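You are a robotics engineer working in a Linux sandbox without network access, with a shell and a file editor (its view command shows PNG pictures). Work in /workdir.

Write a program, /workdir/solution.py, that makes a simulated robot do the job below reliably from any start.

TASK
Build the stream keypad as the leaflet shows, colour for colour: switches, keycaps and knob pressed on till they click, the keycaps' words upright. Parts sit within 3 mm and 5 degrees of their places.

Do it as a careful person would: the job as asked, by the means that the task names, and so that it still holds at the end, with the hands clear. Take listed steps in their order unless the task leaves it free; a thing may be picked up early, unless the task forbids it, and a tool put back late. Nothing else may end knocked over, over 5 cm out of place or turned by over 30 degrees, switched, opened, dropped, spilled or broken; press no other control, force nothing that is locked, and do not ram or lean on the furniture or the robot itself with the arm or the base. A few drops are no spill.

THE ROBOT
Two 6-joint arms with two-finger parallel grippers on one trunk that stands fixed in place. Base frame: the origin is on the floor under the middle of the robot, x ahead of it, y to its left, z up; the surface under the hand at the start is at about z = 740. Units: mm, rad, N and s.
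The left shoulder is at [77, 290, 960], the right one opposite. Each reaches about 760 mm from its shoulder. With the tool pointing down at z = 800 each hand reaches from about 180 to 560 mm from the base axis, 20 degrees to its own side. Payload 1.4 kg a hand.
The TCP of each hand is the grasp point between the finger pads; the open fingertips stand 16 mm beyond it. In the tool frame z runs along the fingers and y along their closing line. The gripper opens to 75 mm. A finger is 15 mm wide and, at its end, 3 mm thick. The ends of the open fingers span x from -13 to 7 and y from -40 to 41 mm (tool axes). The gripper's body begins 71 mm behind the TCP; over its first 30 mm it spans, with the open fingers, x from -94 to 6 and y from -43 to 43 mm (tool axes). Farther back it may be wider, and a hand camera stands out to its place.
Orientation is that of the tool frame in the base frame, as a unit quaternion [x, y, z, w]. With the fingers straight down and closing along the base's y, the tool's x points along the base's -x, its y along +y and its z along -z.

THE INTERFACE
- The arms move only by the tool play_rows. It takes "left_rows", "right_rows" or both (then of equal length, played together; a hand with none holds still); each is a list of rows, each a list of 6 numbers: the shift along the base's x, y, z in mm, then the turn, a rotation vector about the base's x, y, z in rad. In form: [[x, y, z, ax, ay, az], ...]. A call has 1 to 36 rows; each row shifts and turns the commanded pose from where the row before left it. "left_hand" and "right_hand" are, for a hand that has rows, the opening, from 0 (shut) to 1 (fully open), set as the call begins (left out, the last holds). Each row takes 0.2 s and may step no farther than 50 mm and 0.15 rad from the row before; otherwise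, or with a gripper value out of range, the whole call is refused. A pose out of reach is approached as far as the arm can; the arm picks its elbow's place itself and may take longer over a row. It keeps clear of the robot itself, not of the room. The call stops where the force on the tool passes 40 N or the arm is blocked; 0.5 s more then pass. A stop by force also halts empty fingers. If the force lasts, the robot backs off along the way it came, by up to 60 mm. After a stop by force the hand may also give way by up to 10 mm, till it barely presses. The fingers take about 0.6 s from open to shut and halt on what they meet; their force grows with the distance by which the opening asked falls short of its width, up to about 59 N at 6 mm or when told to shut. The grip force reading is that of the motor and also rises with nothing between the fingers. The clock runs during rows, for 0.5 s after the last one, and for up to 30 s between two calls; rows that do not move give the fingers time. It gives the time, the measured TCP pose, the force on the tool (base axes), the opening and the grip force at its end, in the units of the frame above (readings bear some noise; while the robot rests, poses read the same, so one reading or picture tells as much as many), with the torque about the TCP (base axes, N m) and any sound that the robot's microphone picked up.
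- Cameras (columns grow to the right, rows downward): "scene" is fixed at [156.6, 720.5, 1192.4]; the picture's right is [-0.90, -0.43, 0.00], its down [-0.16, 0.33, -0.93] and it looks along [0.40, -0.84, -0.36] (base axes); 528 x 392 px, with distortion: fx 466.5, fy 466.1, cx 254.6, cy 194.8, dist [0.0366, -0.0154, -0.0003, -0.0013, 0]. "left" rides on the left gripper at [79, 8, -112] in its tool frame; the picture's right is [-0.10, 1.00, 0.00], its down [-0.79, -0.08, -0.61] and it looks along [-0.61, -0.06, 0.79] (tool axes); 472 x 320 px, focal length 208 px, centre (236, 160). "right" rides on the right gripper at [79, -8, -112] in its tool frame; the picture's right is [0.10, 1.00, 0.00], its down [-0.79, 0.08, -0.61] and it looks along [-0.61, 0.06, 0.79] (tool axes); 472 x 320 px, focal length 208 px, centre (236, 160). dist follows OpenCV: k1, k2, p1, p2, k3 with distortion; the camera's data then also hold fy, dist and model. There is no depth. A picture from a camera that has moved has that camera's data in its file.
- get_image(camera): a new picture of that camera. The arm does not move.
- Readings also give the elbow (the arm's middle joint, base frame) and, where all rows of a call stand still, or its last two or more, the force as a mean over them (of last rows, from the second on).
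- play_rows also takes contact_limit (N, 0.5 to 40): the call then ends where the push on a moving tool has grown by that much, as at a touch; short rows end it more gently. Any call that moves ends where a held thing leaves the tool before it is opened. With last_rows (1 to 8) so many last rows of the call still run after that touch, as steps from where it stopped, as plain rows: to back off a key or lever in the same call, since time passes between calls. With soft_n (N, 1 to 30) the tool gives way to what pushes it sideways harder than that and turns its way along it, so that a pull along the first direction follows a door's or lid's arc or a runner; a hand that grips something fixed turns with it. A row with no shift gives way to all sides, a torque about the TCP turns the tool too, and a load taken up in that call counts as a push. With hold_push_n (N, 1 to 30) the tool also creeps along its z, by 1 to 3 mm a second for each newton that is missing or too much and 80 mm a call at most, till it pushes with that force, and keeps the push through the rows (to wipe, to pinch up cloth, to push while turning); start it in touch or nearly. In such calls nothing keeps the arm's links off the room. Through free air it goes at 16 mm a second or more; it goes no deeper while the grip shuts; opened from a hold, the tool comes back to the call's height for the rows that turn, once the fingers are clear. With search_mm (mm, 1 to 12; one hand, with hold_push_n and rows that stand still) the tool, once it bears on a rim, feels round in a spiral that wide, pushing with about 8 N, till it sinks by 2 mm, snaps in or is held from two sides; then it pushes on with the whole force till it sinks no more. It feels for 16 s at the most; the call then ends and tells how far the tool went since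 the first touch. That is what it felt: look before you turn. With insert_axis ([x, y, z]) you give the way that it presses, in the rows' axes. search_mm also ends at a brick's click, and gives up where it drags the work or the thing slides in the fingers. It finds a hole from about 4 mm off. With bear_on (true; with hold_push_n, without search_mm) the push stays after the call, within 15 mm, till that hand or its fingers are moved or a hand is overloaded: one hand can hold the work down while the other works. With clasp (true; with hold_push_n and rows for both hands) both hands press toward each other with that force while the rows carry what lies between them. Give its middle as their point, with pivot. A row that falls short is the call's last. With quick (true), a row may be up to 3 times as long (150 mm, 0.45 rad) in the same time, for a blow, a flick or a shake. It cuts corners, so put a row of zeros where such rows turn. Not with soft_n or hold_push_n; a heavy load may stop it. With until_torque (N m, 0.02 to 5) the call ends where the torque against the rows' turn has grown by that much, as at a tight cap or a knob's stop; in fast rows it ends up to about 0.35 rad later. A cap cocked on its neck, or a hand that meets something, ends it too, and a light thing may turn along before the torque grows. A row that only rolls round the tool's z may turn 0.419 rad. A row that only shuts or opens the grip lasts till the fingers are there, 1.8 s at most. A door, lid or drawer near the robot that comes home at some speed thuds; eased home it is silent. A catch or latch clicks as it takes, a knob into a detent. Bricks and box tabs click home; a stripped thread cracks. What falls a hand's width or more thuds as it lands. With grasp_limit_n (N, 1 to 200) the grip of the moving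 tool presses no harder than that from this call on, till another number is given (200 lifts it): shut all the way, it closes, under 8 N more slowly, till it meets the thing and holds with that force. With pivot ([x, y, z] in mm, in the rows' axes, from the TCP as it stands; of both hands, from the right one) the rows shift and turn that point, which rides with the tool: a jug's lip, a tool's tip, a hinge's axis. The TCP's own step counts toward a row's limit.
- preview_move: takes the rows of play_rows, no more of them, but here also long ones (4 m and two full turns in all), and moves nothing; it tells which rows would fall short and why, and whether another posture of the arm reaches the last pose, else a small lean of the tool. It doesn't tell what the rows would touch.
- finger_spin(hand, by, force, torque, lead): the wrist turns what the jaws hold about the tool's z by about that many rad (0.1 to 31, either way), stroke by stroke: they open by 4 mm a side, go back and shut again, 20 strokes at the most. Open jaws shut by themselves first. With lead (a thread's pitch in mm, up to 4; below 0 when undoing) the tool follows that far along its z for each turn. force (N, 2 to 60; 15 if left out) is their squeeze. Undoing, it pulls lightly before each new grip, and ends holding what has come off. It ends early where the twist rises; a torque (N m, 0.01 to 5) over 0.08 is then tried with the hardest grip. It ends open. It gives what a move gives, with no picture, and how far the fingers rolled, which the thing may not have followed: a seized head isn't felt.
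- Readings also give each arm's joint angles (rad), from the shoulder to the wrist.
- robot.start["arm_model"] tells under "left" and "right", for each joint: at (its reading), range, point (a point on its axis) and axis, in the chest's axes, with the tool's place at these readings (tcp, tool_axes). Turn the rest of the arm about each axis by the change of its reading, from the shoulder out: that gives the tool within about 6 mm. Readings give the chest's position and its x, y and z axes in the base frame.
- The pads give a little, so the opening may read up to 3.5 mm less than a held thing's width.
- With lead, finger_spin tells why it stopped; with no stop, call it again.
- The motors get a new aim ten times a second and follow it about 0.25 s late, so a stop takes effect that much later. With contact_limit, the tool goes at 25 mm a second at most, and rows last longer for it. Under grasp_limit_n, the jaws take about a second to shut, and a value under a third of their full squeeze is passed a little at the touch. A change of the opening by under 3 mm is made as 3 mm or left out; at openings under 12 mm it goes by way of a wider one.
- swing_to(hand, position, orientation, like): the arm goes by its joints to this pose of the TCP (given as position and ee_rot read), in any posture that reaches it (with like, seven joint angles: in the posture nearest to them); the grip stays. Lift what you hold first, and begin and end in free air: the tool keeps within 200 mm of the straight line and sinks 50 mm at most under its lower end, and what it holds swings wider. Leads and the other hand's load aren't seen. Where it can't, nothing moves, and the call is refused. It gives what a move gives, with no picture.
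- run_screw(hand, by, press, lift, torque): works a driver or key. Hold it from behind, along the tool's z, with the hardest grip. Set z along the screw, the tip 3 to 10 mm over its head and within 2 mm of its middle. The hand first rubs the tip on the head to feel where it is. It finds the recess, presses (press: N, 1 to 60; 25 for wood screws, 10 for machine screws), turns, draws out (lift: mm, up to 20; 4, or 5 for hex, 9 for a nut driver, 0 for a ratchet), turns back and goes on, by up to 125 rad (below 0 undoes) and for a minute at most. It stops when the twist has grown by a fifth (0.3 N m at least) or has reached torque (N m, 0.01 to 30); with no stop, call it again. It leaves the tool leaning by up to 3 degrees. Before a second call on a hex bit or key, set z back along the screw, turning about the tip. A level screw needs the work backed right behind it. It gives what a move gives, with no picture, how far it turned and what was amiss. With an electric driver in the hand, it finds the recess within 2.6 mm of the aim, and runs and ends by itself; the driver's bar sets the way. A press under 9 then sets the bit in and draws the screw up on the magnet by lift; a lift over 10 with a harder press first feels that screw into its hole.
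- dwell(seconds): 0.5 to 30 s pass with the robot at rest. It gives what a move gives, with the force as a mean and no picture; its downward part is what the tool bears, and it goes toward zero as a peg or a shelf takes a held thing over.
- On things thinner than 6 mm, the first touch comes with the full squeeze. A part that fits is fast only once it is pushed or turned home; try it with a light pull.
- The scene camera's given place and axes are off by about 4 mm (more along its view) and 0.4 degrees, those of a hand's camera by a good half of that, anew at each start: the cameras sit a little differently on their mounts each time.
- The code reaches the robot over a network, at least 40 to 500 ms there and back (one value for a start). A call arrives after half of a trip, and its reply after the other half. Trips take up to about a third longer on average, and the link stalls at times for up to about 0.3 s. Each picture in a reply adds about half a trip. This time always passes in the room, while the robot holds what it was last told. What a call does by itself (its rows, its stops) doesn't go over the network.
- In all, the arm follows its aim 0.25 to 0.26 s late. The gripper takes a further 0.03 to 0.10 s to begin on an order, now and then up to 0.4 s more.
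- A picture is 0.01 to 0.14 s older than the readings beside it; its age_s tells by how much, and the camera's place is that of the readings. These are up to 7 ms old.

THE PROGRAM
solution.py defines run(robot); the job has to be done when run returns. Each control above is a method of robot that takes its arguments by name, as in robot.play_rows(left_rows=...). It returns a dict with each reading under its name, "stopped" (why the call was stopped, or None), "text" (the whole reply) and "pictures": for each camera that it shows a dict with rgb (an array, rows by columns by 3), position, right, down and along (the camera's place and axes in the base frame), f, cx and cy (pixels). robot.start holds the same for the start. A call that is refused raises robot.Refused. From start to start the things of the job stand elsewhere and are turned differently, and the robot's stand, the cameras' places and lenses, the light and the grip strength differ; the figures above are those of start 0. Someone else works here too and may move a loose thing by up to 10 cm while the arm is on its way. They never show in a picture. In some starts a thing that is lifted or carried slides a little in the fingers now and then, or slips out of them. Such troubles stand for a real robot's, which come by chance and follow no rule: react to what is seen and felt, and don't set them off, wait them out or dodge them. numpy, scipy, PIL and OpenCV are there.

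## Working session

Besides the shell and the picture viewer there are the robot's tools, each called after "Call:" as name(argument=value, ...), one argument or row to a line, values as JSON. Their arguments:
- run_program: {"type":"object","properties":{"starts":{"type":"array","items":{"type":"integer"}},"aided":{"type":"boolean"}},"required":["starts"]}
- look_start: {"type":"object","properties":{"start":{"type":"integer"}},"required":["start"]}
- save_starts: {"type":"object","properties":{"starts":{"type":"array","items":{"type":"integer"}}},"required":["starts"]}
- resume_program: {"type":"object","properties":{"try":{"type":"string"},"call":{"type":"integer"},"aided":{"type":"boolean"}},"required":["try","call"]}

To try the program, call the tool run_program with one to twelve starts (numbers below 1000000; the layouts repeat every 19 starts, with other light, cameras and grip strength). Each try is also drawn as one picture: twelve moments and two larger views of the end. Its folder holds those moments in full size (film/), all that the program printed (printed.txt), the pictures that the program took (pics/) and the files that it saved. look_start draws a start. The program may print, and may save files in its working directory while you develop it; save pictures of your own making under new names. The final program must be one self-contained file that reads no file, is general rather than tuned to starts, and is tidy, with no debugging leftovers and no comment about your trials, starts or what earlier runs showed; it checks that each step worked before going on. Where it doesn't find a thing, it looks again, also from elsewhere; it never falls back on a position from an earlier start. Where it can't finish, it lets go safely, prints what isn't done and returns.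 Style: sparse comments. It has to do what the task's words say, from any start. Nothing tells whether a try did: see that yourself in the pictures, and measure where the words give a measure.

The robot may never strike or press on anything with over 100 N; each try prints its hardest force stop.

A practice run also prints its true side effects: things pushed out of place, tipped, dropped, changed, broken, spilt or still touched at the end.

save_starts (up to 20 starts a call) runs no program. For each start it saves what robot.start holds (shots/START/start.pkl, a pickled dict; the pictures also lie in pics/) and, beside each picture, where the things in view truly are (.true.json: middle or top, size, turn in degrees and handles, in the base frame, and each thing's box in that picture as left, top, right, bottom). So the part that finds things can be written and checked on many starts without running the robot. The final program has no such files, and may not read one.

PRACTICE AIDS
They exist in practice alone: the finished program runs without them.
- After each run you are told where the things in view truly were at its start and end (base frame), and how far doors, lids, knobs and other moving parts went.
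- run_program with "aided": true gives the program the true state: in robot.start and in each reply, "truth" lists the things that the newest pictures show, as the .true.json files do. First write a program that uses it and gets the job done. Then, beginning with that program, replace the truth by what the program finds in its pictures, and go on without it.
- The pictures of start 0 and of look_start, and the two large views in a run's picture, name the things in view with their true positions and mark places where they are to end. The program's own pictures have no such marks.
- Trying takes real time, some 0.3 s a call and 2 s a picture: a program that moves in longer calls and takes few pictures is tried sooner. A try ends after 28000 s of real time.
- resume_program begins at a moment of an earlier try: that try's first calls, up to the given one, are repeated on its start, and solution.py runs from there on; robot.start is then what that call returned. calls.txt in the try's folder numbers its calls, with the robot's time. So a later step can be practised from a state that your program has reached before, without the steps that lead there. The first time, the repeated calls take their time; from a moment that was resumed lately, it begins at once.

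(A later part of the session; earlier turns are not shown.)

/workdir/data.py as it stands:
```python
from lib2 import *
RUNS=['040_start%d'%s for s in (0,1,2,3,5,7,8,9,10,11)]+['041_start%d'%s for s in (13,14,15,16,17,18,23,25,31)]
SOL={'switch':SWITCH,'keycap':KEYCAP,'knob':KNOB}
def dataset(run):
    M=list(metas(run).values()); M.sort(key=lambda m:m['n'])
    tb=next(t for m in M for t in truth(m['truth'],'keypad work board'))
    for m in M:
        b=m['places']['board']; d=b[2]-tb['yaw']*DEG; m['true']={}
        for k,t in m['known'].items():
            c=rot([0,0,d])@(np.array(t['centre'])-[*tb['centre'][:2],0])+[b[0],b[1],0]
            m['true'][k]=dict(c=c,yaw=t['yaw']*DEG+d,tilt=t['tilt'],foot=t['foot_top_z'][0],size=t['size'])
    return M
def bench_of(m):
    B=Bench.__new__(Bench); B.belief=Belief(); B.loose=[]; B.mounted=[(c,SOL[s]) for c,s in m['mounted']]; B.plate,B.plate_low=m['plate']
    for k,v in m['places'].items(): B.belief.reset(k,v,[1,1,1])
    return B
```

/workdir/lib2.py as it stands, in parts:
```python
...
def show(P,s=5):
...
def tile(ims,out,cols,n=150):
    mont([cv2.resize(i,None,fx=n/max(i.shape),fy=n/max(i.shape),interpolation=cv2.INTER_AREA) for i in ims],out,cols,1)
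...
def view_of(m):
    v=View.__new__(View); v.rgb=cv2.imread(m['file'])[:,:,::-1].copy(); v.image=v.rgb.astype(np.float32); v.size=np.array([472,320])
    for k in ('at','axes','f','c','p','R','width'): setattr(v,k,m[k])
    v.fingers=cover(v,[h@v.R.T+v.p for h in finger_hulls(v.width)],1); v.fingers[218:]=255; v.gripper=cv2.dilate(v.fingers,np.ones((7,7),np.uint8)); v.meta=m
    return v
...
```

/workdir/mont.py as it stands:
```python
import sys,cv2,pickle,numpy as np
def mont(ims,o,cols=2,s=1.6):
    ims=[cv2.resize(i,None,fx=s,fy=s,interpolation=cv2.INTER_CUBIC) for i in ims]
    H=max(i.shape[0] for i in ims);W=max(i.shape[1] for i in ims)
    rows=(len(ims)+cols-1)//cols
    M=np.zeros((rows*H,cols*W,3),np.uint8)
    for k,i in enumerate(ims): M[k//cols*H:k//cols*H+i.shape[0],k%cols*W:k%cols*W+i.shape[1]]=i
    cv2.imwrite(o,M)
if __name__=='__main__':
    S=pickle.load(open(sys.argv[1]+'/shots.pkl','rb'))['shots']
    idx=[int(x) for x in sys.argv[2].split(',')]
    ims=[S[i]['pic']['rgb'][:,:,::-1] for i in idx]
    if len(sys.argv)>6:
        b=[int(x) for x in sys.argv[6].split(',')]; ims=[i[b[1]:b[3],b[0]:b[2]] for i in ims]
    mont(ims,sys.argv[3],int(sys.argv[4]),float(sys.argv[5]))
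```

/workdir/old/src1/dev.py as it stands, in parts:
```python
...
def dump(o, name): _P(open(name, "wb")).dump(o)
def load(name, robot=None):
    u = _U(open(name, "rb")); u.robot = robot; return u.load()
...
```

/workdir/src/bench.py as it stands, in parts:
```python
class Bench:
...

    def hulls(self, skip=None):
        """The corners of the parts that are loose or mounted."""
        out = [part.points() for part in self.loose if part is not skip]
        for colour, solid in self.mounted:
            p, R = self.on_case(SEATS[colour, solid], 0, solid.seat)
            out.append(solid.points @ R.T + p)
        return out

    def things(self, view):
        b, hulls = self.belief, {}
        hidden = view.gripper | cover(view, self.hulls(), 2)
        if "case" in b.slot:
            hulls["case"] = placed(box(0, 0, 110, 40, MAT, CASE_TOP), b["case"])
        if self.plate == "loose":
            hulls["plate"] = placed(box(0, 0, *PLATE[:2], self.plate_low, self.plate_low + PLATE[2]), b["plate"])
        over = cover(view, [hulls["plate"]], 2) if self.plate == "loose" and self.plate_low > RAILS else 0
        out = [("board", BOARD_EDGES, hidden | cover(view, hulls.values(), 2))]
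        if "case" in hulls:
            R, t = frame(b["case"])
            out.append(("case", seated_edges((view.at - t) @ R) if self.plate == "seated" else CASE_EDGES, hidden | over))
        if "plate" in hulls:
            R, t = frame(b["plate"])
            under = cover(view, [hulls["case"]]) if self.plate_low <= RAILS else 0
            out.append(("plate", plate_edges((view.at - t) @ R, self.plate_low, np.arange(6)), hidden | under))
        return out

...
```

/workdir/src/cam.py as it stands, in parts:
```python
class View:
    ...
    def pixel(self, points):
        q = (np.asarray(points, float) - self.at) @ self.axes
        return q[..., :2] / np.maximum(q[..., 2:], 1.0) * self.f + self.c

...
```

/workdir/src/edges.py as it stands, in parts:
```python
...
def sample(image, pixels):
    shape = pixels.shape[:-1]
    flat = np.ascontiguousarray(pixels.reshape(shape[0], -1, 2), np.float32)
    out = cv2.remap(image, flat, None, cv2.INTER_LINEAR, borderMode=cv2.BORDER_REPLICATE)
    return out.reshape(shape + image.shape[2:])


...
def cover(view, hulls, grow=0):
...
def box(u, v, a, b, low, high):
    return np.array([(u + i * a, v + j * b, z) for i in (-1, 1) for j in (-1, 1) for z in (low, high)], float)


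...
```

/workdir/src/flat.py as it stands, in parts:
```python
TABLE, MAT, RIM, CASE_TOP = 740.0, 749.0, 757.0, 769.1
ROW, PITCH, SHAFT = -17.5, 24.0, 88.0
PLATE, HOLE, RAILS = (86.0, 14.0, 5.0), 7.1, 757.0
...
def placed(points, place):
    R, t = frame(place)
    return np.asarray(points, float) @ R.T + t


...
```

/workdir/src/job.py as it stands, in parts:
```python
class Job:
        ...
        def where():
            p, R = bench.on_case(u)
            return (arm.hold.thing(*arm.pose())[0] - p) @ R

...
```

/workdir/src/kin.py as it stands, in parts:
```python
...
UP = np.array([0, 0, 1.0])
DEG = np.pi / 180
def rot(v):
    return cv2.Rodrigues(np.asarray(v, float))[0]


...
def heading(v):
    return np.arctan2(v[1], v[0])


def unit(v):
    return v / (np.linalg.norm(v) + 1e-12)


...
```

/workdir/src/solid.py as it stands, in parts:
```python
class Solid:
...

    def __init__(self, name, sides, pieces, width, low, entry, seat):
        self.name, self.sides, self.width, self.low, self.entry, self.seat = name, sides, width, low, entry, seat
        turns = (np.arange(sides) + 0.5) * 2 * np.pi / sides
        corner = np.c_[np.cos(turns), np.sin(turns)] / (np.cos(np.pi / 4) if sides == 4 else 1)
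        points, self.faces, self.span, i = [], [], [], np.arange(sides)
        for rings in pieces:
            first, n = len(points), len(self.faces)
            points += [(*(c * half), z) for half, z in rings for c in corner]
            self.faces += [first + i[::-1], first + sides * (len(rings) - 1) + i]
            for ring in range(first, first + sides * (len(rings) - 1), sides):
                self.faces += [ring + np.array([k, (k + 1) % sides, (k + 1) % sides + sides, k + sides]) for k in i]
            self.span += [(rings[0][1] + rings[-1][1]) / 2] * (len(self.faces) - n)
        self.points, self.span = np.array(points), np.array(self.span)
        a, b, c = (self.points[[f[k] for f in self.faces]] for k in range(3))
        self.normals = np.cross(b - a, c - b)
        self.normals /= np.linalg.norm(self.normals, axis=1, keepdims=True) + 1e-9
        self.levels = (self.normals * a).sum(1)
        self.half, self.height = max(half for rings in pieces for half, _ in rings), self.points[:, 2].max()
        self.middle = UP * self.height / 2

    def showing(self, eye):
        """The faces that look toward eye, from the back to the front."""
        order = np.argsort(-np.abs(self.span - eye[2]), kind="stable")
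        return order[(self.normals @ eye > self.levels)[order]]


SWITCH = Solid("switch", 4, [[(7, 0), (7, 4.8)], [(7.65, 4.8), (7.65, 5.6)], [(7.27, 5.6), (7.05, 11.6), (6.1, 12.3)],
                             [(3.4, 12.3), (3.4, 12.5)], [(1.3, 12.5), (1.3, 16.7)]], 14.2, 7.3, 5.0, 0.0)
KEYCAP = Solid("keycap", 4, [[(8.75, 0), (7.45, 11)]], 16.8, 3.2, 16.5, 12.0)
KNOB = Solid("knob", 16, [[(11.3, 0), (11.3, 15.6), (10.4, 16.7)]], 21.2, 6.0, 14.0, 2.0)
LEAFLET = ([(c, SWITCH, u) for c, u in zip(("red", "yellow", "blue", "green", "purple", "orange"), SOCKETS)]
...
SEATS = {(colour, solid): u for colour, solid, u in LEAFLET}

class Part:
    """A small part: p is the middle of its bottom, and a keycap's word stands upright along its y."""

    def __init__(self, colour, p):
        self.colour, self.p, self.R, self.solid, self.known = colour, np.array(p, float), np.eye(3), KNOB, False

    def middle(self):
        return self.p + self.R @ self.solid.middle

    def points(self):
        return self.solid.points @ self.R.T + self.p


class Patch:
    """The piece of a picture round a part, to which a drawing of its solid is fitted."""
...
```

View /workdir/v/a.png

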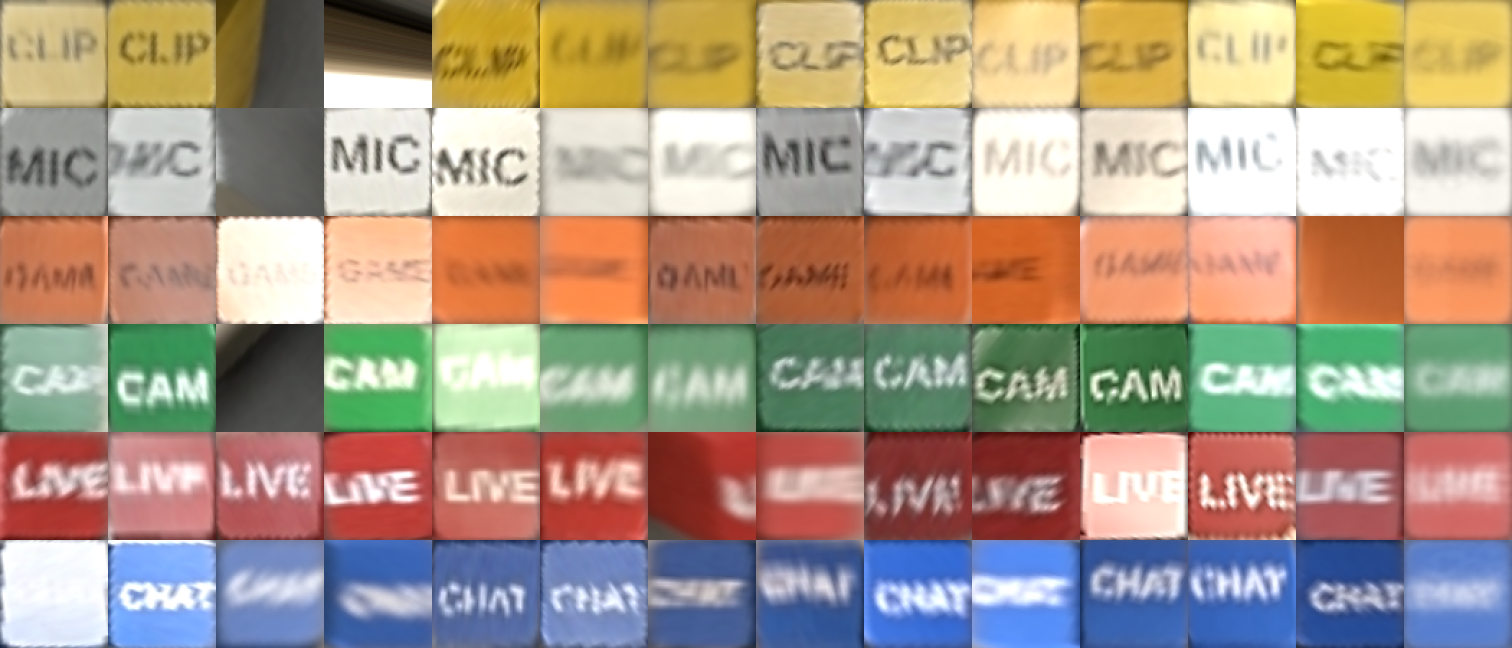

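```bash
cd /workdir && cat > src/word.py <<'E'


WORDS = {"white": "MIC", "green": "CAM", "orange": "GAME", "red": "LIVE", "blue": "CHAT", "yellow": "CLIP"}
BOW = [(61, 13), (53, 7), (38, 5), (21, 9), (12, 22), (11, 36), (12, 50), (21, 63), (38, 67), (53, 64), (61, 56)]
LETTERS = {"A": (72, [(8, 3), (36, 68), (64, 3)], [(20, 22), (52, 22)]),
           "C": (72, BOW),
           "E": (67, [(58, 6), (14, 6), (14, 66), (56, 66)], [(14, 37), (53, 37)]),
           "G": (78, [(45, 32), (66, 32), (66, 14)] + BOW[1:]),
           "H": (72, [(14, 3), (14, 68)], [(58, 3), (58, 68)], [(14, 37), (58, 37)]),
           "I": (28, [(14, 3), (14, 68)]),
           "L": (61, [(14, 68), (14, 6), (54, 6)]),
           "M": (83, [(13, 3), (13, 67), (20, 67), (41, 5), (63, 67), (70, 67), (70, 3)]),
           "P": (67, [(14, 3), (14, 66), (44, 66), (55, 59), (55, 40), (44, 32), (14, 32)]),
           "T": (61, [(30, 3), (30, 66)], [(6, 66), (55, 66)]),
           "V": (67, [(7, 68), (33, 3), (60, 68)])}
GRAIN = 0.25


@lru_cache(None)
def lettering(word, span=12.9):
    """The word as it is printed on a keycap, with a pixel for each GRAIN and its rows running up."""
    canvas, width = np.zeros((640, 640), np.uint8), sum(LETTERS[letter][0] for letter in word)
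    scale, left = span / GRAIN * 10 / width, -width / 2
    for letter in word:
        strokes = [np.int32((np.array(stroke) + (left, -36)) * scale + 320) for stroke in LETTERS[letter][1:]]
        cv2.polylines(canvas, strokes, False, 255, round(12 * scale))
        left += LETTERS[letter][0]
    return cv2.resize(canvas.astype(np.float32), (64, 64), interpolation=cv2.INTER_AREA)


def read_word(view, colour, p, R):
    """How well the word fits a keycap's top for each quarter turn of the keycap."""
    ink = lettering(WORDS[colour]) * (1 if colour in ("green", "red", "blue") else -1)
    steps = (np.arange(68) - 33.5) * GRAIN
    top, scores = p + R[:, 2] * (KEYCAP.height + 0.4), np.zeros(4)
    for turn in range(4):
        axes = (R @ rot(UP * turn * np.pi / 2))[:, :2].T
        pixels = view.pixel(top + np.stack(np.meshgrid(steps, steps[16:-16]), -1) @ axes)
        hidden = sample(view.fingers, pixels[8:-8, 8:-8]).any() or pixels.min() < 0 or pixels[..., 0].max() > view.size[0]
        if hidden or unit(view.at - top) @ R[:, 2] < 0.3:
            return np.zeros(4)
        spread = np.exp(-((pixels[10:27, 26:43] - pixels[18, 34]) ** 2).sum(-1) / (2 * BLUR ** 2))
        pattern = cv2.filter2D(ink, -1, spread / spread.sum())[20:-20, 7:-7]
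        fit = cv2.matchTemplate(sample(view.image, pixels).mean(2), pattern, cv2.TM_CCOEFF_NORMED).max()
        scores[turn] = -np.log(1.02 - max(fit, 0) ** 2)
    return scores
BLUR = 0.8
E
echo "kin cam edges arm flat solid word bench plan scout0 job dev" > order.txt
cat > t6.py <<'E'
from data import *
import lib2
if not os.path.exists('caps.pkl'):
  L=[]
  for run in RUNS:
    for m in dataset(run):
        k=m.get('inspect')
        if not k or k[1]!='keycap': continue
        t=m['true'][k]; v=view_of(m)
        if t['tilt']>2: continue
        p,R=np.r_[t['c'][:2],t['foot']],rot(UP*t['yaw'])
        P=Patch(v,KEYCAP,p,R,v.fingers,12).fit(p,R,np.diag([4,4,.2,0,0,.03])[[0,1,2,5]],12); L.append((run,k[0],{a:m[a] for a in ('file','at','axes','f','c','p','R','width','n')},P.p,P.R,P.p-p))
  pickle.dump(L,open('caps.pkl','wb'))
L=pickle.load(open('caps.pkl','rb')); V=[view_of(l[2]) for l in L]
def ev(show=False):
    res={}
    for l,v in zip(L,V):
        s=read_word(v,l[1],l[3],l[4]); res.setdefault(l[1],[]).append((s[0],s[0]-s[1:].max()))
    return res
if __name__=='__main__':
  base=lib2.lettering.__wrapped__
  for span in (12.0,12.4,12.8,13.2,13.6):
    lib2.lettering=lru_cache(None)(lambda w:base(w,span)); r=ev(); print(span,*['%s %.2f %.2f'%(c,*np.mean(x,0)) for c,x in r.items()])
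  print(np.percentile([np.linalg.norm(l[5]) for l in L],[50,90,95,99]))
E
python3 t6.py
```

```text
12.0 yellow 0.83 0.72 white 0.98 0.84 orange 0.99 0.38 green 1.09 0.84 red 1.02 0.66 blue 1.11 0.37
12.4 yellow 1.03 0.91 white 1.14 1.03 orange 1.07 0.45 green 1.31 1.08 red 1.21 0.86 blue 1.30 0.51
12.8 yellow 1.13 1.01 white 1.27 1.18 orange 1.09 0.48 green 1.44 1.24 red 1.30 0.99 blue 1.39 0.60
13.2 yellow 1.06 0.96 white 1.19 1.11 orange 1.04 0.45 green 1.40 1.22 red 1.25 0.98 blue 1.38 0.61
13.6 yellow 0.90 0.81 white 1.01 0.94 orange 0.96 0.39 green 1.23 1.09 red 1.11 0.87 blue 1.24 0.52
[2.  4.1 5.4 6.7]
```

```bash
cd /workdir && cat > t7.py <<'E'
from t6 import *
for b in (0.5,0.65,0.8,1.0):
    lib2.BLUR=b; r=ev(); print(b,*['%s %.2f %.2f'%(c,*np.mean(x,0)) for c,x in r.items()])
lib2.BLUR=0.7; r=ev()
np.set_printoptions(precision=2)
for c,x in r.items(): print(c,np.sort(np.array(x)[:,1])[:14])
# aligned means
ims=[]; steps=(np.arange(136)-67.5)*GRAIN/2
for c in r:
    ink=lettering(WORDS[c]); big=cv2.resize(ink,None,fx=2,fy=2,interpolation=cv2.INTER_CUBIC); sg=(1 if c in('green','red','blue') else -1); acc=0
    for l,v,(s,m) in zip([l for l in L if l[1]==c],[v for l,v in zip(L,V) if l[1]==c],r[c]):
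        if s<np.median(np.array(r[c])[:,0]): continue
        im=sample(v.image,v.pixel(l[3]+l[4][:,2]*11.4+np.stack(np.meshgrid(steps,steps[32:-32]),-1)@l[4][:,:2].T)).mean(2)
        T=cv2.GaussianBlur(big,(0,0),2.5)[40:-40,14:-14]*sg; R=cv2.matchTemplate(im,T,cv2.TM_CCOEFF_NORMED); i,j=np.unravel_index(R.argmax(),R.shape)
        w=cv2.copyMakeBorder(im,0,0,6,6,cv2.BORDER_REPLICATE)[i:i+48,j:j+112]; acc=acc+sg*(w-w[:,6:-6].mean())/w[:,6:-6].std()
    n=lambda a:cv2.resize(np.uint8(255*(a-a.min())/np.ptp(a))[::-1],None,fx=4,fy=4,interpolation=cv2.INTER_CUBIC)
    ims.append(cv2.cvtColor(np.vstack([n(acc),n(cv2.GaussianBlur(big,(0,0),2.2)[40:-40,8:-8])]),cv2.COLOR_GRAY2BGR))
mont(ims,'v/a.png',3,1)
E
python3 t7.py
```

```text
0.5 yellow 1.20 1.07 white 1.38 1.33 orange 1.10 0.58 green 1.42 1.27 red 1.29 1.07 blue 1.29 0.68
0.65 yellow 1.21 1.08 white 1.38 1.31 orange 1.12 0.55 green 1.50 1.32 red 1.37 1.10 blue 1.41 0.69
0.8 yellow 1.12 1.01 white 1.27 1.18 orange 1.07 0.47 green 1.44 1.25 red 1.30 1.00 blue 1.40 0.61
1.0 yellow 0.95 0.84 white 1.03 0.91 orange 0.98 0.37 green 1.27 1.06 red 1.12 0.79 blue 1.28 0.46
yellow [-0.08 -0.07  0.    0.6   0.73  0.76  0.76  0.76  0.87  0.89  0.9   0.95  0.99  1.02]
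white [-0.16  0.52  0.69  0.78  0.83  0.86  0.88  1.    1.01  1.04  1.08  1.11  1.12  1.13]
orange [-0.27 -0.14 -0.04  0.02  0.08  0.2   0.26  0.29  0.29  0.44  0.45  0.46  0.48  0.5 ]
green [-0.11 -0.03  0.03  0.13  0.6   0.94  0.98  1.03  1.1   1.15  1.18  1.2   1.21  1.23]
red [-0.21  0.07  0.4   0.55  0.55  0.7   0.74  0.81  0.83  0.85  0.85  0.86  0.86  0.91]
blue [-0.06 -0.01  0.04  0.26  0.28  0.41  0.41  0.42  0.46  0.52  0.58  0.58  0.62  0.63]
```

View /workdir/v/a.png

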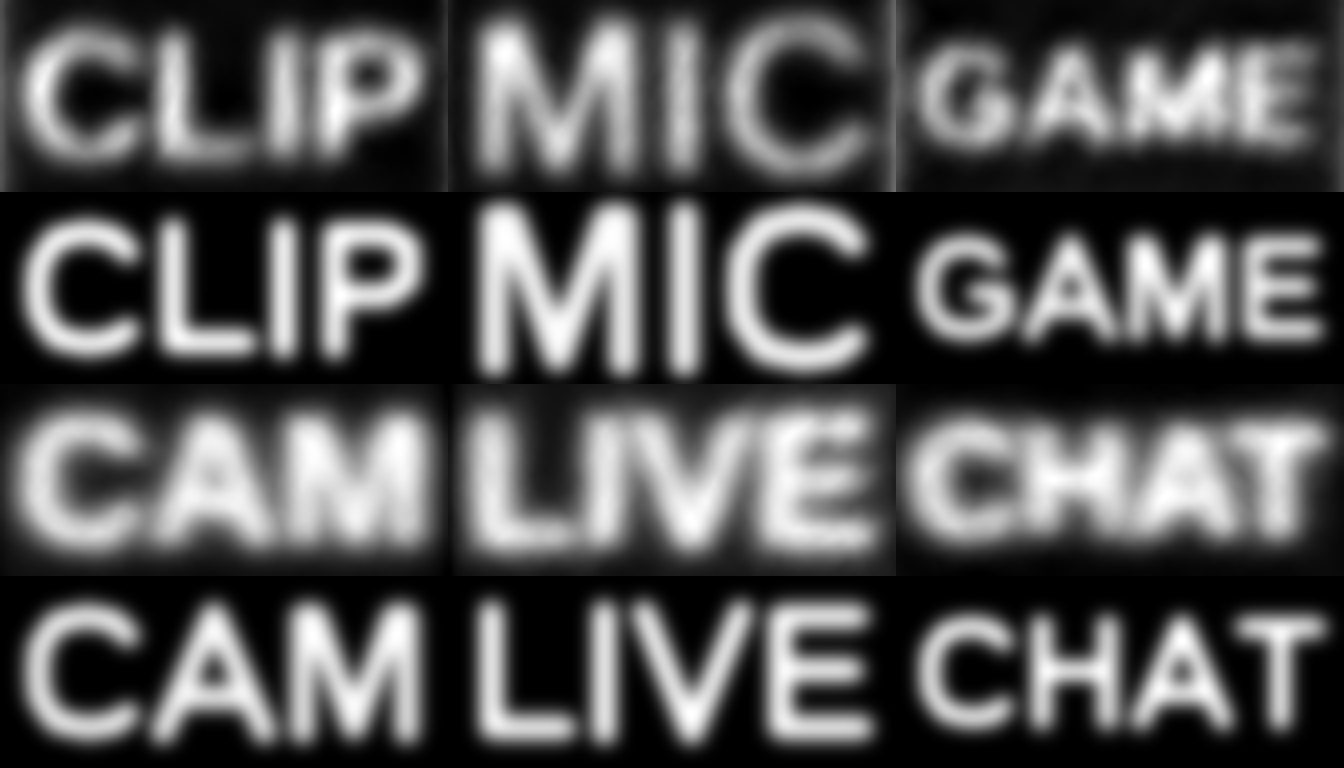

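```bash
cd /workdir && python3 - <<'E'
s=open('src/word.py').read()
s=s.replace('''def lettering(word, span=12.9):
    """The word as it is printed on a keycap, with a pixel for each GRAIN and its rows running up."""
    canvas, width''','''def lettering(colour):
    """The word as it is printed on a keycap, with a pixel for each GRAIN and its rows running up."""
    word, pale = WORDS[colour], colour in ("green", "red", "blue")
    canvas, width''')
s=s.replace('span / GRAIN * 10','12.9 / GRAIN * 10').replace('round(12 * scale)','round((16 if pale else 12) * scale)')
s=s.replace('interpolation=cv2.INTER_AREA)\n','interpolation=cv2.INTER_AREA) * (1 if pale else -1)\n')
s=s.replace('''    ink = lettering(WORDS[colour]) * (1 if colour in ("green", "red", "blue") else -1)
''','').replace('cv2.filter2D(ink,','cv2.filter2D(lettering(colour),').replace('(2 * BLUR ** 2)','0.8').replace('BLUR = 0.8\n','')
s=s.replace('"T": (61, [(30, 3), (30, 66)], [(6, 66), (55, 66)])','"T": (54, [(23, 3), (23, 66)], [(-1, 66), (48, 66)])')
open('src/word.py','w').write(s)

s=open('src/solid.py').read()
a=s.index('class Part:')
s=s[:a]+'''HUES = {"red": 1, "orange": 21, "yellow": 45, "green": 135, "teal": 178, "blue": 221, "purple": 272}


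def tinted(image, colour):
    """How clearly each pixel has one of the HUES, from 0 to 1."""
    hue, saturation, value = cv2.split(cv2.cvtColor(image, cv2.COLOR_RGB2HSV))
    off = np.abs((hue[..., None] - np.float32(list(HUES.values())) + 180) % 360 - 180)
    own = (off.argmin(-1) == list(HUES).index(colour)) & (off.min(-1) < 28)
    return own * np.clip((value * (saturation - 0.24) - 2) / (0.14 * value + 2), 0, 1)


class Part:
    """A small part: p is the middle of its bottom, and a keycap's word stands upright along its y."""

    def __init__(self, colour, p):
        self.colour, self.p, self.R, self.solid, self.known = colour, np.array(p, float), np.eye(3), KNOB, False
        self.word = np.zeros(4)

    def __str__(self):
        return "%s %s" % (self.colour, self.solid.name)

    def middle(self):
        return self.p + self.R @ self.solid.middle

    def points(self):
        return self.solid.points @ self.R.T + self.p


class Patch:
    """The piece of a picture round a part of some colour, with which drawings of a solid are compared."""
    FINE = 3

    def __init__(self, view, colour, middle, hidden, radius=15):
        pixels = view.pixel(middle + radius * np.r_[view.axes.T, -view.axes.T])
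        self.low = np.floor(pixels.min(0) - 4).astype(int).clip(0, view.size - 8)
        high = np.ceil(pixels.max(0) + 4).astype(int).clip(self.low + 8, view.size)
        window = np.s_[self.low[1]:high[1], self.low[0]:high[0]]
        self.view, self.image, self.free = view, view.image[window], (hidden[window] == 0).astype(np.float32)
        self.own = np.zeros_like(self.free) if colour == "white" else tinted(self.image, colour) * self.free
        tint = np.einsum("yx,yxc->c", self.own, self.image) + 1e-3
        self.tint, self.white = tint / tint.max(), colour == "white"
        self.plain = self.free * (1 - cv2.dilate(self.own, None))

    def draw(self, solid, p, R, colours):
        h, w = self.free.shape
        canvas = np.zeros((h * self.FINE, w * self.FINE, 4), np.uint8)
        pixels = self.view.pixel(solid.points @ R.T + p) - self.low
        pixels = np.round(((pixels + 0.5) * self.FINE - 0.5).clip(-2000, 2000) * 16).astype(np.int32)
        for k in solid.showing((self.view.at - p) @ R):
            cv2.fillConvexPoly(canvas, pixels[solid.faces[k]], colours[k].tolist(), shift=4)
        canvas = cv2.resize(canvas.astype(np.float32), (w, h), interpolation=cv2.INTER_AREA)
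        return cv2.GaussianBlur(canvas, (5, 5), 0.7)

    def allowed(self, colours, grey, glossy):
        """The nearest colours that faces can have: grey, or the part's tint with some glare."""
        light = colours.mean(1, keepdims=True)
        if self.white:
            return light + (colours - light).clip(-0.1 * light, 0.1 * light)
        chroma = self.tint - self.tint.mean()
        share = (colours @ chroma / (chroma @ chroma + 1e-6))[:, None]
        full = light / self.tint.mean()
        share = share.clip(full * np.where(grey | glossy, 0, 0.7)[:, None], full * np.where(grey, 0.15, 1.4)[:, None])
        return light + share * chroma

    def paint(self, solid, p, R, weight, spread):
        """Finds the colours of the faces and of the ground that best explain the picture."""
        faces = solid.showing((self.view.at - p) @ R)
        shares = []
        for k in range(0, len(faces), 4):
            colours = np.zeros((len(solid.faces), 4))
            colours[faces[k:k + 4], np.arange(len(faces[k:k + 4]))] = 255
            shares.append(self.draw(solid, p, R, colours) / 255)
        shares = np.concatenate(shares, 2)[..., :len(faces)]
        self.filled = shares.sum(2)
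        outside = self.plain * (1 - self.filled).clip(0, 1) ** 12 + 1e-6
        stack = np.dstack([self.image * outside[..., None], outside])
        stack = cv2.GaussianBlur(stack, (0, 0), spread) + 0.01 * cv2.blur(stack, (31, 31))
        self.ground = stack[..., :3] / stack[..., 3:]
        A, w = shares.reshape(-1, len(faces)), weight.reshape(-1, 1)
        rest = (self.image - (1 - self.filled[..., None]) * self.ground).reshape(-1, 3)
        mean = (w * self.filled.reshape(-1, 1) * rest).sum(0) / ((w.ravel() * self.filled.ravel() ** 2).sum() + 1e-6)
        best = np.linalg.solve(A.T @ (A * w) + 0.3 * np.eye(len(faces)), A.T @ (rest * w) + 0.3 * mean).clip(1, 255)
        self.colours = np.tile(np.r_[mean, 255], (len(solid.faces), 1))
        self.colours[faces, :3] = self.allowed(best, solid.grey[faces], solid.normals[faces] @ R[2] > 0.6)

    def miss(self, solid, p, R):
        drawn = self.draw(solid, p, R, self.colours)
        return self.image - drawn[..., :3] - (1 - drawn[..., 3:] / 255) * self.ground


class Fit:
    """A solid's pose that is fitted to patches. It moves along ways, each a shift and a turn of one standard
    deviation, and may lie off by slack in each patch."""

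    def __init__(self, patches, solid, middle, R, ways, slack=1.5):
        self.patches, self.solid, self.first = patches, solid, np.r_[middle, 0, 0, 0]
        self.axes, self.weights, self.x = R, [patch.free for patch in patches], np.zeros(len(ways) + 2 * len(patches))
        self.ways = np.zeros((len(patches), len(self.x), 6))
        self.ways[:, :len(ways)] = ways
        for i, patch in enumerate(patches):
            self.ways[i, len(ways) + 2 * i:, :3][:2] = patch.view.axes.T[:2] * slack

    def pose(self, d):
        R = rot(d[3:]) @ self.axes
        return self.first[:3] + d[:3] - R @ self.solid.middle, R

    def refine(self, rounds, turning=True):
        probes = np.diag([0.3, 0.3, 0.3, 0.04, 0.04, 0.04])[:6 if turning else 3]
        for k in range(rounds + 1):
            A, b, self.cost = np.eye(len(self.x)), self.x.copy(), self.x @ self.x
            for i, (patch, ways) in enumerate(zip(self.patches, self.ways)):
                d = self.x @ ways
                patch.paint(self.solid, *self.pose(d), self.weights[i], 4.0 if k < rounds / 2 else 2.5)
                miss = patch.miss(self.solid, *self.pose(d))
                size = (miss ** 2).sum(2) / (0.15 * patch.image.mean() + 6) ** 2
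                self.weights[i] = patch.free / (1 + size / 3)
                self.cost += float((patch.free * np.log1p(size)).sum())
                if k < rounds:
                    used = probes[np.abs(ways @ probes.T).max(0) > 0]
                    J = np.array([(patch.miss(self.solid, *self.pose(d + e)) - patch.miss(self.solid, *self.pose(d - e))).ravel()
                                  / (2 * e.sum()) for e in used])
                    J = ways @ np.sign(used).T @ J / 25
                    Jw = J * np.repeat(self.weights[i].ravel(), 3)
                    A, b = A + Jw @ J.T, b + Jw @ miss.ravel() / 25
            if k < rounds:
                step = 1.4 * np.linalg.solve(A, b)
                self.x = self.x - step / max(1, np.linalg.norm(step @ self.ways * [1, 1, 1, 8, 8, 8], axis=1).max() / 2)
        self.poses = [self.pose(self.x @ ways) for ways in self.ways]
        self.p, self.R = self.pose(np.mean(self.x @ self.ways, 0))
        return self
'''
s=s.replace('''    def __init__(self, name, sides, pieces, width, low, entry, seat):''','''    def __init__(self, name, sides, pieces, grey, rests, width, low, entry, seat):''')
s=s.replace('points, self.faces, self.span, i = [], [], [], np.arange(sides)\n        for rings in pieces:','points, self.faces, self.span, self.grey, i = [], [], [], [], np.arange(sides)\n        for number, rings in enumerate(pieces):')
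s=s.replace('''        self.points, self.span = np.array(points), np.array(self.span)''','''            self.grey += [number in grey] * (len(self.faces) - n)
        self.points, self.span, self.grey = np.array(points), np.array(self.span), np.array(self.grey)
        self.rests = np.array(rests) * DEG''')
s=s.replace('(1.3, 16.7)]], 14.2','(1.3, 16.7)]], (0, 3), (0, 97), 14.2').replace('(7.45, 11)]], 16.8','(7.45, 11)]], (), (0, 97, 180), 16.8').replace('(10.4, 16.7)]], 21.2','(10.4, 16.7)]], (), (0, 90, 180), 21.2')
open('src/solid.py','w').write(s)
E
cat > src/scout.py <<'E'


class Scout:
    """Finds the small parts by their colours, and their kinds and poses by fitting their solids."""
    CELL = 3.0
    GRID = np.moveaxis(np.mgrid[170:800:CELL, -480:480:CELL, 0:1], 0, -1)[:, :, 0]

    def __init__(self, bench, plan):
        self.bench, self.plan = bench, plan

    def evidence(self, view, colour, grid):
        """How much each point of a grid looks like a part of this colour, and how well the view shows it."""
        bench, b = self.bench, self.bench.belief
        hulls = bench.hulls(loose=False)
        if colour in ("white", "green"):
            hulls.append(placed(box(0, 0, 110, 40, MAT, CASE_TOP + 2), b["case"]))
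        if colour in ("white", "yellow", "orange"):
            hulls += bench.plate_hull() + bench.rim_hulls()
        points = grid + UP * (bench.ground(grid) + 8)[..., None]
        pixels = view.pixel(points)
        known = (sample(view.gripper, pixels) == 0) & (pixels > 0).all(-1) & (pixels < view.size - 1).all(-1)
        known &= ((points - view.at) @ view.axes[:, 2] > 30) & (grid[..., 0] < b["board"][0] + 190)
        free = sample(cover(view, hulls, 2), pixels) == 0
        if colour == "white":
            light = np.log(sample(view.image.min(2), pixels) + 8)
            ground = cv2.morphologyEx(light, cv2.MORPH_OPEN, np.ones((11, 11)))
            pale = sample(np.ptp(view.image, axis=2) / (view.image.max(2) + 8), pixels) < 0.24
            score = np.clip((light - ground - 0.12) / 0.2, 0, 1) * pale
        else:
            score = sample(tinted(view.image, colour).astype(np.float32), pixels)
        score, known = (score * known * free).astype(np.float32), known.astype(np.float32)
        inner = cv2.blur(score, (5, 5))
        outer = (cv2.blur(score, (17, 17)) * 17 ** 2 - cv2.blur(score, (11, 11)) * 11 ** 2) / (17 ** 2 - 11 ** 2)
        near = np.minimum(220 / np.linalg.norm(points - view.at, axis=-1), 1.2) ** 3
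        return inner - 2 * outer, cv2.blur(known, (5, 5)) ** 3 * near

    def survey(self, views, colour, grid):
        scores, weights = np.array([self.evidence(view, colour, grid) for view in views]).swapaxes(0, 1)
        return (scores * weights).sum(0) / (weights.sum(0) + 0.05), weights.sum(0)

    def identify(self, part, views, solids):
        """The fits of these solids to the part, in all the ways it may lie, with the best first."""
        bench, fits = self.bench, []
        around = part.middle() * [1, 1, 0] + np.moveaxis(np.mgrid[-48:49:self.CELL, -48:49:self.CELL, 0:1], 0, -1)[:, :, 0]
        score = self.survey(views, part.colour, around)[0]
        score = cv2.GaussianBlur(score, (0, 0), 1) - (np.linalg.norm(around - around[16, 16], axis=-1) / 45) ** 2
        spot = around.reshape(-1, 3)[score.argmax()]
        floor = bench.ground(spot)
        patches = [Patch(view, part.colour, spot + (floor + 8) * UP, view.fingers, 17) for view in views]
        ways = np.diag([4, 4, 4, 0.3, 0.3, 0.3])
        for solid in solids:
            tried = []
            for tilt in (*solid.rests, 0.55, 1.1, 2.5):
                resting = tilt in solid.rests
                for turn in np.arange(0, 2 * np.pi / (solid.sides if tilt in (0, np.pi) else 1), np.pi / 6):
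                    R = rot(UP * turn) @ rot([tilt, 0, 0])
                    middle = spot + UP * (floor - ((solid.points - solid.middle) @ R[2]).min())
                    fit = Fit(patches, solid, middle, R, ways[[0, 1, 5]] if resting else ways).refine(2, False)
                    fit.doubt = 1 if tilt == 0 else 1.05 if resting else 1.12
                    tried.append(fit)
            tried.sort(key=lambda fit: fit.cost * fit.doubt)
            upright = [fit for fit in tried[3:] if fit.doubt == 1][:1]
            fits += [fit.refine(7) for fit in tried[:3] + upright]
        return sorted(fits, key=lambda fit: fit.cost * fit.doubt)
E
python3 - <<'E'
s=open('/workdir/src/bench.py').read()
s=s.replace('''    def hulls(self, skip=None):
        """The corners of the parts that are loose or mounted."""
        out = [part.points() for part in self.loose if part is not skip]
''','''    def rim_hulls(self):
        sides = [(s * 271.5, 0, 3.5, 160) for s in (-1, 1)] + [(u, s * 156.5, 25, 3.5) for s in (-1, 1) for u in range(-250, 251, 50)]
        return [placed(box(*side, TABLE, RIM), self.belief["board"]) for side in sides]

    def plate_hull(self):
        if self.plate == "seated":
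            return [placed(box(ROW, 0, *PLATE[:2], CASE_TOP, CASE_TOP + PLATE[2]), self.belief["case"])]
        low = self.plate_low
        return [placed(box(0, 0, *PLATE[:2], low, low + PLATE[2]), self.belief["plate"])] * (self.plate == "loose")

    def hulls(self, loose=True):
        """The corners of the parts that are loose or mounted."""
        out = [part.points() for part in self.loose if loose]
''')
s=s.replace('''hulls["plate"] = placed(box(0, 0, *PLATE[:2], self.plate_low, self.plate_low + PLATE[2]), b["plate"])''','''hulls["plate"] = self.plate_hull()[0]''')
open('/workdir/src/bench.py','w').write(s)
E
echo "kin cam edges arm flat solid word bench plan scout job dev" > order.txt
cat > t8.py <<'E'
# survey check
from data import *
COL=list(HUES)+['white']
lo={c:[] for c in COL}; hi={c:[] for c in COL}
for run in RUNS:
    M=dataset(run)[:10]; V=[view_of(m) for m in M]; B=bench_of(M[-1]); S=Scout(B,None); t=time.time()
    for c in COL:
        sc,w=S.survey(V,c,S.GRID); rest=sc.copy()
        for k,T in M[0]['true'].items():
            if k[0]==c:
                d=np.linalg.norm(S.GRID[...,:2]-T['c'][:2],axis=-1); i=np.where(d<14,sc,-9).argmax(); lo[c].append((round(sc.flat[i],2),round(w.flat[i],2),round(d.flat[i]),run[-2:])); rest[d<25]=0
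        i=rest.argmax(); hi[c].append((round(rest.flat[i],2),S.GRID.reshape(-1,3)[i][:2].astype(int).tolist(),run[-2:]))
print(time.time()-t)
f=lambda L:' '.join('(%s)'%','.join(str(x) for x in l) for l in L)
for c in COL: print(c,'LOW',f(sorted(lo[c])[:6]),'\n    FALSE',f(sorted(hi[c])[::-1][:5]))
E
python3 t8.py
```

```text
3.1308531761169434
red LOW (0.63,1.18,3,17) (0.64,1.98,1,t1) (0.67,2.45,2,23) (0.68,0.7,3,23) (0.69,1.63,2,t5) (0.7,1.41,2,25) 
    FALSE (0.1,[446, -249],t1) (0.09,[734, -18],t7) (0.08,[620, -6],16) (0.07,[506, 291],t8) (0.06,[719, -57],t0)
orange LOW (0.6,0.52,7,t8) (0.63,1.13,1,14) (0.68,1.67,4,t7) (0.7,1.31,8,t2) (0.73,1.79,1,31) (0.74,1.65,3,t1) 
    FALSE (0.19,[707, -480],13) (0.15,[206, -135],t2) (0.14,[206, 102],t7) (0.11,[704, -480],10) (0.09,[200, 252],25)
yellow LOW (0.23,0.09,6,15) (0.64,1.77,4,t2) (0.68,0.85,3,23) (0.69,1.36,3,t8) (0.7,1.44,1,14) (0.72,0.27,1,10) 
    FALSE (0.47,[719, -60],t1) (0.17,[209, -123],t7) (0.17,[206, -153],t2) (0.08,[197, -219],31) (0.07,[200, 270],25)
green LOW (0.27,1.26,5,t7) (0.37,0.56,4,17) (0.47,1.77,2,t1) (0.53,1.55,3,t3) (0.55,1.94,0,t2) (0.55,2.19,4,25) 
    FALSE (0.07,[659, -333],t1) (0.04,[419, -78],t7) (0.01,[494, 384],t2) (0.01,[413, 444],15) (0.01,[374, -171],17)
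teal LOW (0.68,1.47,4,t8) (0.69,1.54,5,t2) (0.76,1.29,3,31) (0.76,1.29,5,t1) (0.81,1.87,2,23) (0.83,1.83,2,14) 
    FALSE (0.6,[449, 285],t5) (0.49,[578, 393],t2) (0.45,[524, 450],10) (0.45,[449, 276],t9) (0.44,[491, 393],18)
blue LOW (0.57,0.98,3,t2) (0.6,1.66,1,t0) (0.61,0.12,3,t8) (0.67,0.65,3,15) (0.68,0.9,3,16) (0.71,2.3,2,t7) 
    FALSE (0.17,[488, 111],16) (0.08,[497, 87],13) (0.06,[542, -42],t5) (0.05,[596, -36],11) (0.04,[599, -78],14)
purple LOW (0.4,0.12,6,15) (0.48,1.57,2,t9) (0.5,2.09,2,23) (0.51,2.45,7,t1) (0.52,1.65,1,t3) (0.54,1.86,4,t7) 
    FALSE (0.01,[404, 252],t9) (0.0,[620, 45],t1) (0.0,[485, 57],16) (0.0,[485, -27],14) (0.0,[458, 303],t8)
white LOW (0.63,2.53,3,18) (0.65,1.68,4,11) (0.71,0.83,1,15) (0.76,1.97,2,17) (0.78,2.11,7,t1) (0.79,0.84,3,10) 
    FALSE (0.93,[290, -36],18) (0.8,[452, -75],t7) (0.8,[395, 84],14) (0.78,[392, -81],17) (0.77,[542, 288],t2)
```

```bash
cd /workdir && python3 - <<'E'
s=open('src/scout.py').read()
s=s.replace('''            pale = sample(np.ptp(view.image, axis=2) / (view.image.max(2) + 8), pixels) < 0.24
            score = np.clip((light - ground - 0.12) / 0.2, 0, 1) * pale
        else:
            score = sample(tinted(view.image, colour).astype(np.float32), pixels)
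''','''            vivid = sample(np.ptp(view.image, axis=2) / (view.image.max(2) + 8), pixels) * free > 0.38
            score = np.clip((light - ground - 0.12) / 0.2, 0, 1) * (cv2.dilate(np.uint8(vivid), np.ones((7, 7))) == 0)
        else:
            score = sample(tinted(view.image, colour).astype(np.float32), pixels)
            free &= cv2.dilate(np.uint8(cv2.blur(score * free, (25, 25)) > 0.42), np.ones((25, 25))) == 0
''')
open('src/scout.py','w').write(s)
E
python3 t8.py | grep -A1 -E "^(teal|white|yellow)"
cat > t9.py <<'E'
from data import *
out=[]; ims=[]
def trueR(t): return rot(UP*t['yaw'])
for run in [RUNS[int(i)] for i in sys.argv[1].split(',')]:
    M=dataset(run)
    for k in M[0]['true']:
        ms=[m for m in M if m.get('inspect')==k]
        if len(ms)<2: continue
        t=ms[-1]['true'][k]
        if np.linalg.norm(t['c']-M[0]['true'][k]['c'])>15: continue
        V=[view_of(m) for m in ms]; S=Scout(bench_of(ms[-1]),None); part=Part(k[0],t['c']+[3,-3,-8]); t0=time.time()
        F=S.identify(part,V,[s for c,s in SEATS if c==k[0]]); f=F[0]; val=lambda f:f.cost*f.doubt
        other=[val(g)/val(f) for g in F if g.solid is not f.solid][:1] or [9]
        alt=[val(g)/val(f) for g in F if g.solid is f.solid and g.R[:,2]@f.R[:,2]<0.9][:1] or [9]
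        tilt=np.arccos(np.clip(f.R[2,2],-1,1))/DEG; dy=(heading(f.R[:,0])-t['yaw'])/DEG; dy=(dy+45)%90-45
        ok=f.solid.name==k[1] and abs(tilt-t['tilt'])<8 and (k[1]=='knob' or t['tilt']>2 or abs(dy)<5)
        e=f.p+f.R@f.solid.middle-t['c']
        out.append((other[0],alt[0],abs(dy)*(k[1]!='knob' and t['tilt']<2),np.linalg.norm(e[:2])))
        if not ok or t['tilt']>2 or min(other[0],alt[0])<1.08:
            print('OK ' if ok else 'BAD',run,k,f.solid.name,'tilt %.0f/%.0f dyaw %.0f'%(tilt,t['tilt'],dy),e,'other %.2f alt %.2f cost %.0f %.1fs'%(other[0],alt[0],f.cost,time.time()-t0),flush=True)
            for P,(p,R) in zip(f.patches,f.poses): P.solid,P.p,P.R=f.solid,p,R; ims.append(show(P,3))
print(np.percentile(out,[1,5,25,50,95,99],axis=0).T.round(2).tolist())
pickle.dump(ims,open(f'/tmp/ims{sys.argv[2]}.pkl','wb'))
E
cat > par.sh <<'E'
python3 $1 $2 0 > /tmp/a.txt 2>&1 & python3 $1 $3 1 > /tmp/b.txt 2>&1; wait; cat /tmp/a.txt /tmp/b.txt
python3 -c "
from lib2 import *
I=pickle.load(open('/tmp/ims0.pkl','rb'))+pickle.load(open('/tmp/ims1.pkl','rb')); tile(I[:60],'v/a.png',10,150)"
E
time bash par.sh t9.py 0,2,8 5,9,15
```

```text
yellow LOW (0.23,0.09,6,15) (0.64,1.77,4,t2) (0.68,0.85,3,23) (0.69,1.36,3,t8) (0.7,1.44,1,14) (0.72,0.27,1,10) 
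    FALSE (0.47,[719, -60],t1) (0.17,[209, -123],t7) (0.17,[206, -153],t2) (0.08,[197, -219],31) (0.07,[200, 270],25)
--
teal LOW (0.68,1.47,4,t8) (0.69,1.54,5,t2) (0.76,1.29,3,31) (0.76,1.29,5,t1) (0.81,1.87,2,23) (0.83,1.83,2,14) 
    FALSE (0.27,[797, 477],t1) (0.19,[773, 402],t2) (0.15,[647, 111],14) (0.11,[530, 120],16) (0.09,[755, 342],t7)
--
white LOW (0.65,1.68,4,11) (0.67,2.53,3,18) (0.75,0.83,1,15) (0.76,1.97,2,17) (0.78,2.11,7,t1) (0.79,0.84,3,10) 
    FALSE (0.78,[476, 306],t1) (0.72,[461, 324],31) (0.71,[467, 213],25) (0.71,[428, 216],17) (0.65,[458, -75],t7)
BAD 040_start0 ('white', 'keycap') keycap tilt 0/0 dyaw -11 [10.2  2.4 -4.2] other 9.00 alt 9.00 cost 7025 1.5s
BAD 040_start0 ('green', 'keycap') switch tilt 0/0 dyaw 3 [-1.7  1.9  3.5] other 1.14 alt 1.26 cost 7270 4.1s
OK  040_start0 ('blue', 'switch') switch tilt 97/98 dyaw 0 [ 2.9 -0.5 -0.4] other 1.24 alt 1.26 cost 6099 3.9s
OK  040_start0 ('blue', 'keycap') keycap tilt 35/38 dyaw -12 [ 2.5 -2.3 -1.7] other 1.16 alt 1.23 cost 5813 4.8s
BAD 040_start2 ('white', 'keycap') keycap tilt 180/0 dyaw -6 [ 7.9  0.2 -4.9] other 9.00 alt 1.03 cost 8347 2.1s
BAD 040_start2 ('orange', 'keycap') switch tilt 0/0 dyaw 9 [-4.7 -1.9  3.3] other 1.21 alt 1.08 cost 7257 5.2s
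OK  040_start2 ('red', 'keycap') keycap tilt 0/0 dyaw 1 [ 1.1  1.  -0.3] other 1.07 alt 1.31 cost 4005 4.0s
BAD 040_start2 ('blue', 'keycap') switch tilt 0/0 dyaw -9 [-5.3  1.7  4.1] other 1.13 alt 1.10 cost 7810 5.1s
BAD 040_start10 ('white', 'keycap') keycap tilt 0/0 dyaw -35 [-0.9 -5.9 -1. ] other 9.00 alt 1.03 cost 10717 2.2s
BAD 040_start10 ('orange', 'keycap') switch tilt 0/0 dyaw -1 [-7.4  1.4  5.3] other 1.20 alt 1.29 cost 5079 5.4s
BAD 040_start10 ('red', 'keycap') keycap tilt 26/36 dyaw -10 [ 1.8 -8.1 -3.1] other 1.11 alt 1.15 cost 5131 3.7s
OK  040_start10 ('blue', 'keycap') keycap tilt 0/0 dyaw 1 [ 1.  -0.9  0.1] other 1.07 alt 1.24 cost 5042 4.0s
[[1.07, 1.08, 1.19, 1.44, 9.0, 9.0], [1.03, 1.07, 1.26, 9.0, 9.0, 9.0], [0.0, 0.0, 0.1, 0.46, 9.21, 26.22], [0.12, 0.31, 0.7, 1.45, 7.99, 9.68]]
BAD 040_start7 ('white', 'keycap') keycap tilt 0/0 dyaw -15 [ 2.4 -6.1 -4.4] other 9.00 alt 9.00 cost 9861 2.0s
OK  040_start7 ('green', 'switch') switch tilt 97/98 dyaw 3 [ 7.3  0.8 -2.1] other 1.38 alt 1.29 cost 5447 4.2s
BAD 040_start7 ('red', 'keycap') switch tilt 0/0 dyaw 6 [-5.9  0.8  3.6] other 1.10 alt 1.07 cost 9541 4.4s
OK  040_start7 ('blue', 'keycap') keycap tilt 0/0 dyaw 1 [ 0.3 -3.1 -0.4] other 1.05 alt 1.23 cost 5470 3.7s
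BAD 040_start7 ('orange', 'switch') switch tilt 0/98 dyaw -29 [-0.8 -0.2 -1.3] other 1.02 alt 1.01 cost 15643 4.9s
OK  040_start7 ('yellow', 'keycap') keycap tilt 0/0 dyaw 0 [-1.5 -0.9 -0.1] other 1.06 alt 1.23 cost 5521 4.6s
BAD 040_start11 ('white', 'keycap') keycap tilt 97/30 dyaw 44 [ 0.4 -0.  -7. ] other 9.00 alt 1.02 cost 10001 2.3s
BAD 040_start11 ('green', 'keycap') switch tilt 0/0 dyaw -9 [-5.9  0.5  4.4] other 1.28 alt 1.23 cost 3204 4.4s
OK  040_start11 ('red', 'keycap') keycap tilt 0/0 dyaw 0 [-4.  -3.1  1.4] other 1.02 alt 1.24 cost 3841 4.4s
OK  040_start11 ('yellow', 'keycap') keycap tilt 0/0 dyaw 0 [ 1.7 -0.4 -0.2] other 1.08 alt 1.16 cost 5485 4.2s
BAD 041_start18 ('green', 'keycap') switch tilt 0/0 dyaw 14 [-3.8 -2.1  2.5] other 1.10 alt 9.00 cost 7720 5.7s
OK  041_start18 ('red', 'keycap') keycap tilt 0/0 dyaw -1 [1.7 0.2 0.8] other 1.05 alt 1.22 cost 9021 4.4s
BAD 041_start18 ('blue', 'keycap') switch tilt 0/0 dyaw 4 [-0.2  0.9  4.6] other 1.09 alt 1.28 cost 5839 4.4s
[[1.02, 1.04, 1.11, 1.68, 9.0, 9.0], [1.02, 1.06, 1.23, 1.72, 9.0, 9.0], [0.0, 0.0, 0.06, 0.39, 9.89, 14.5], [0.23, 0.37, 1.22, 1.75, 6.66, 13.88]]
real	2m31.843s
user	4m47.129s
sys	0m2.195s
```

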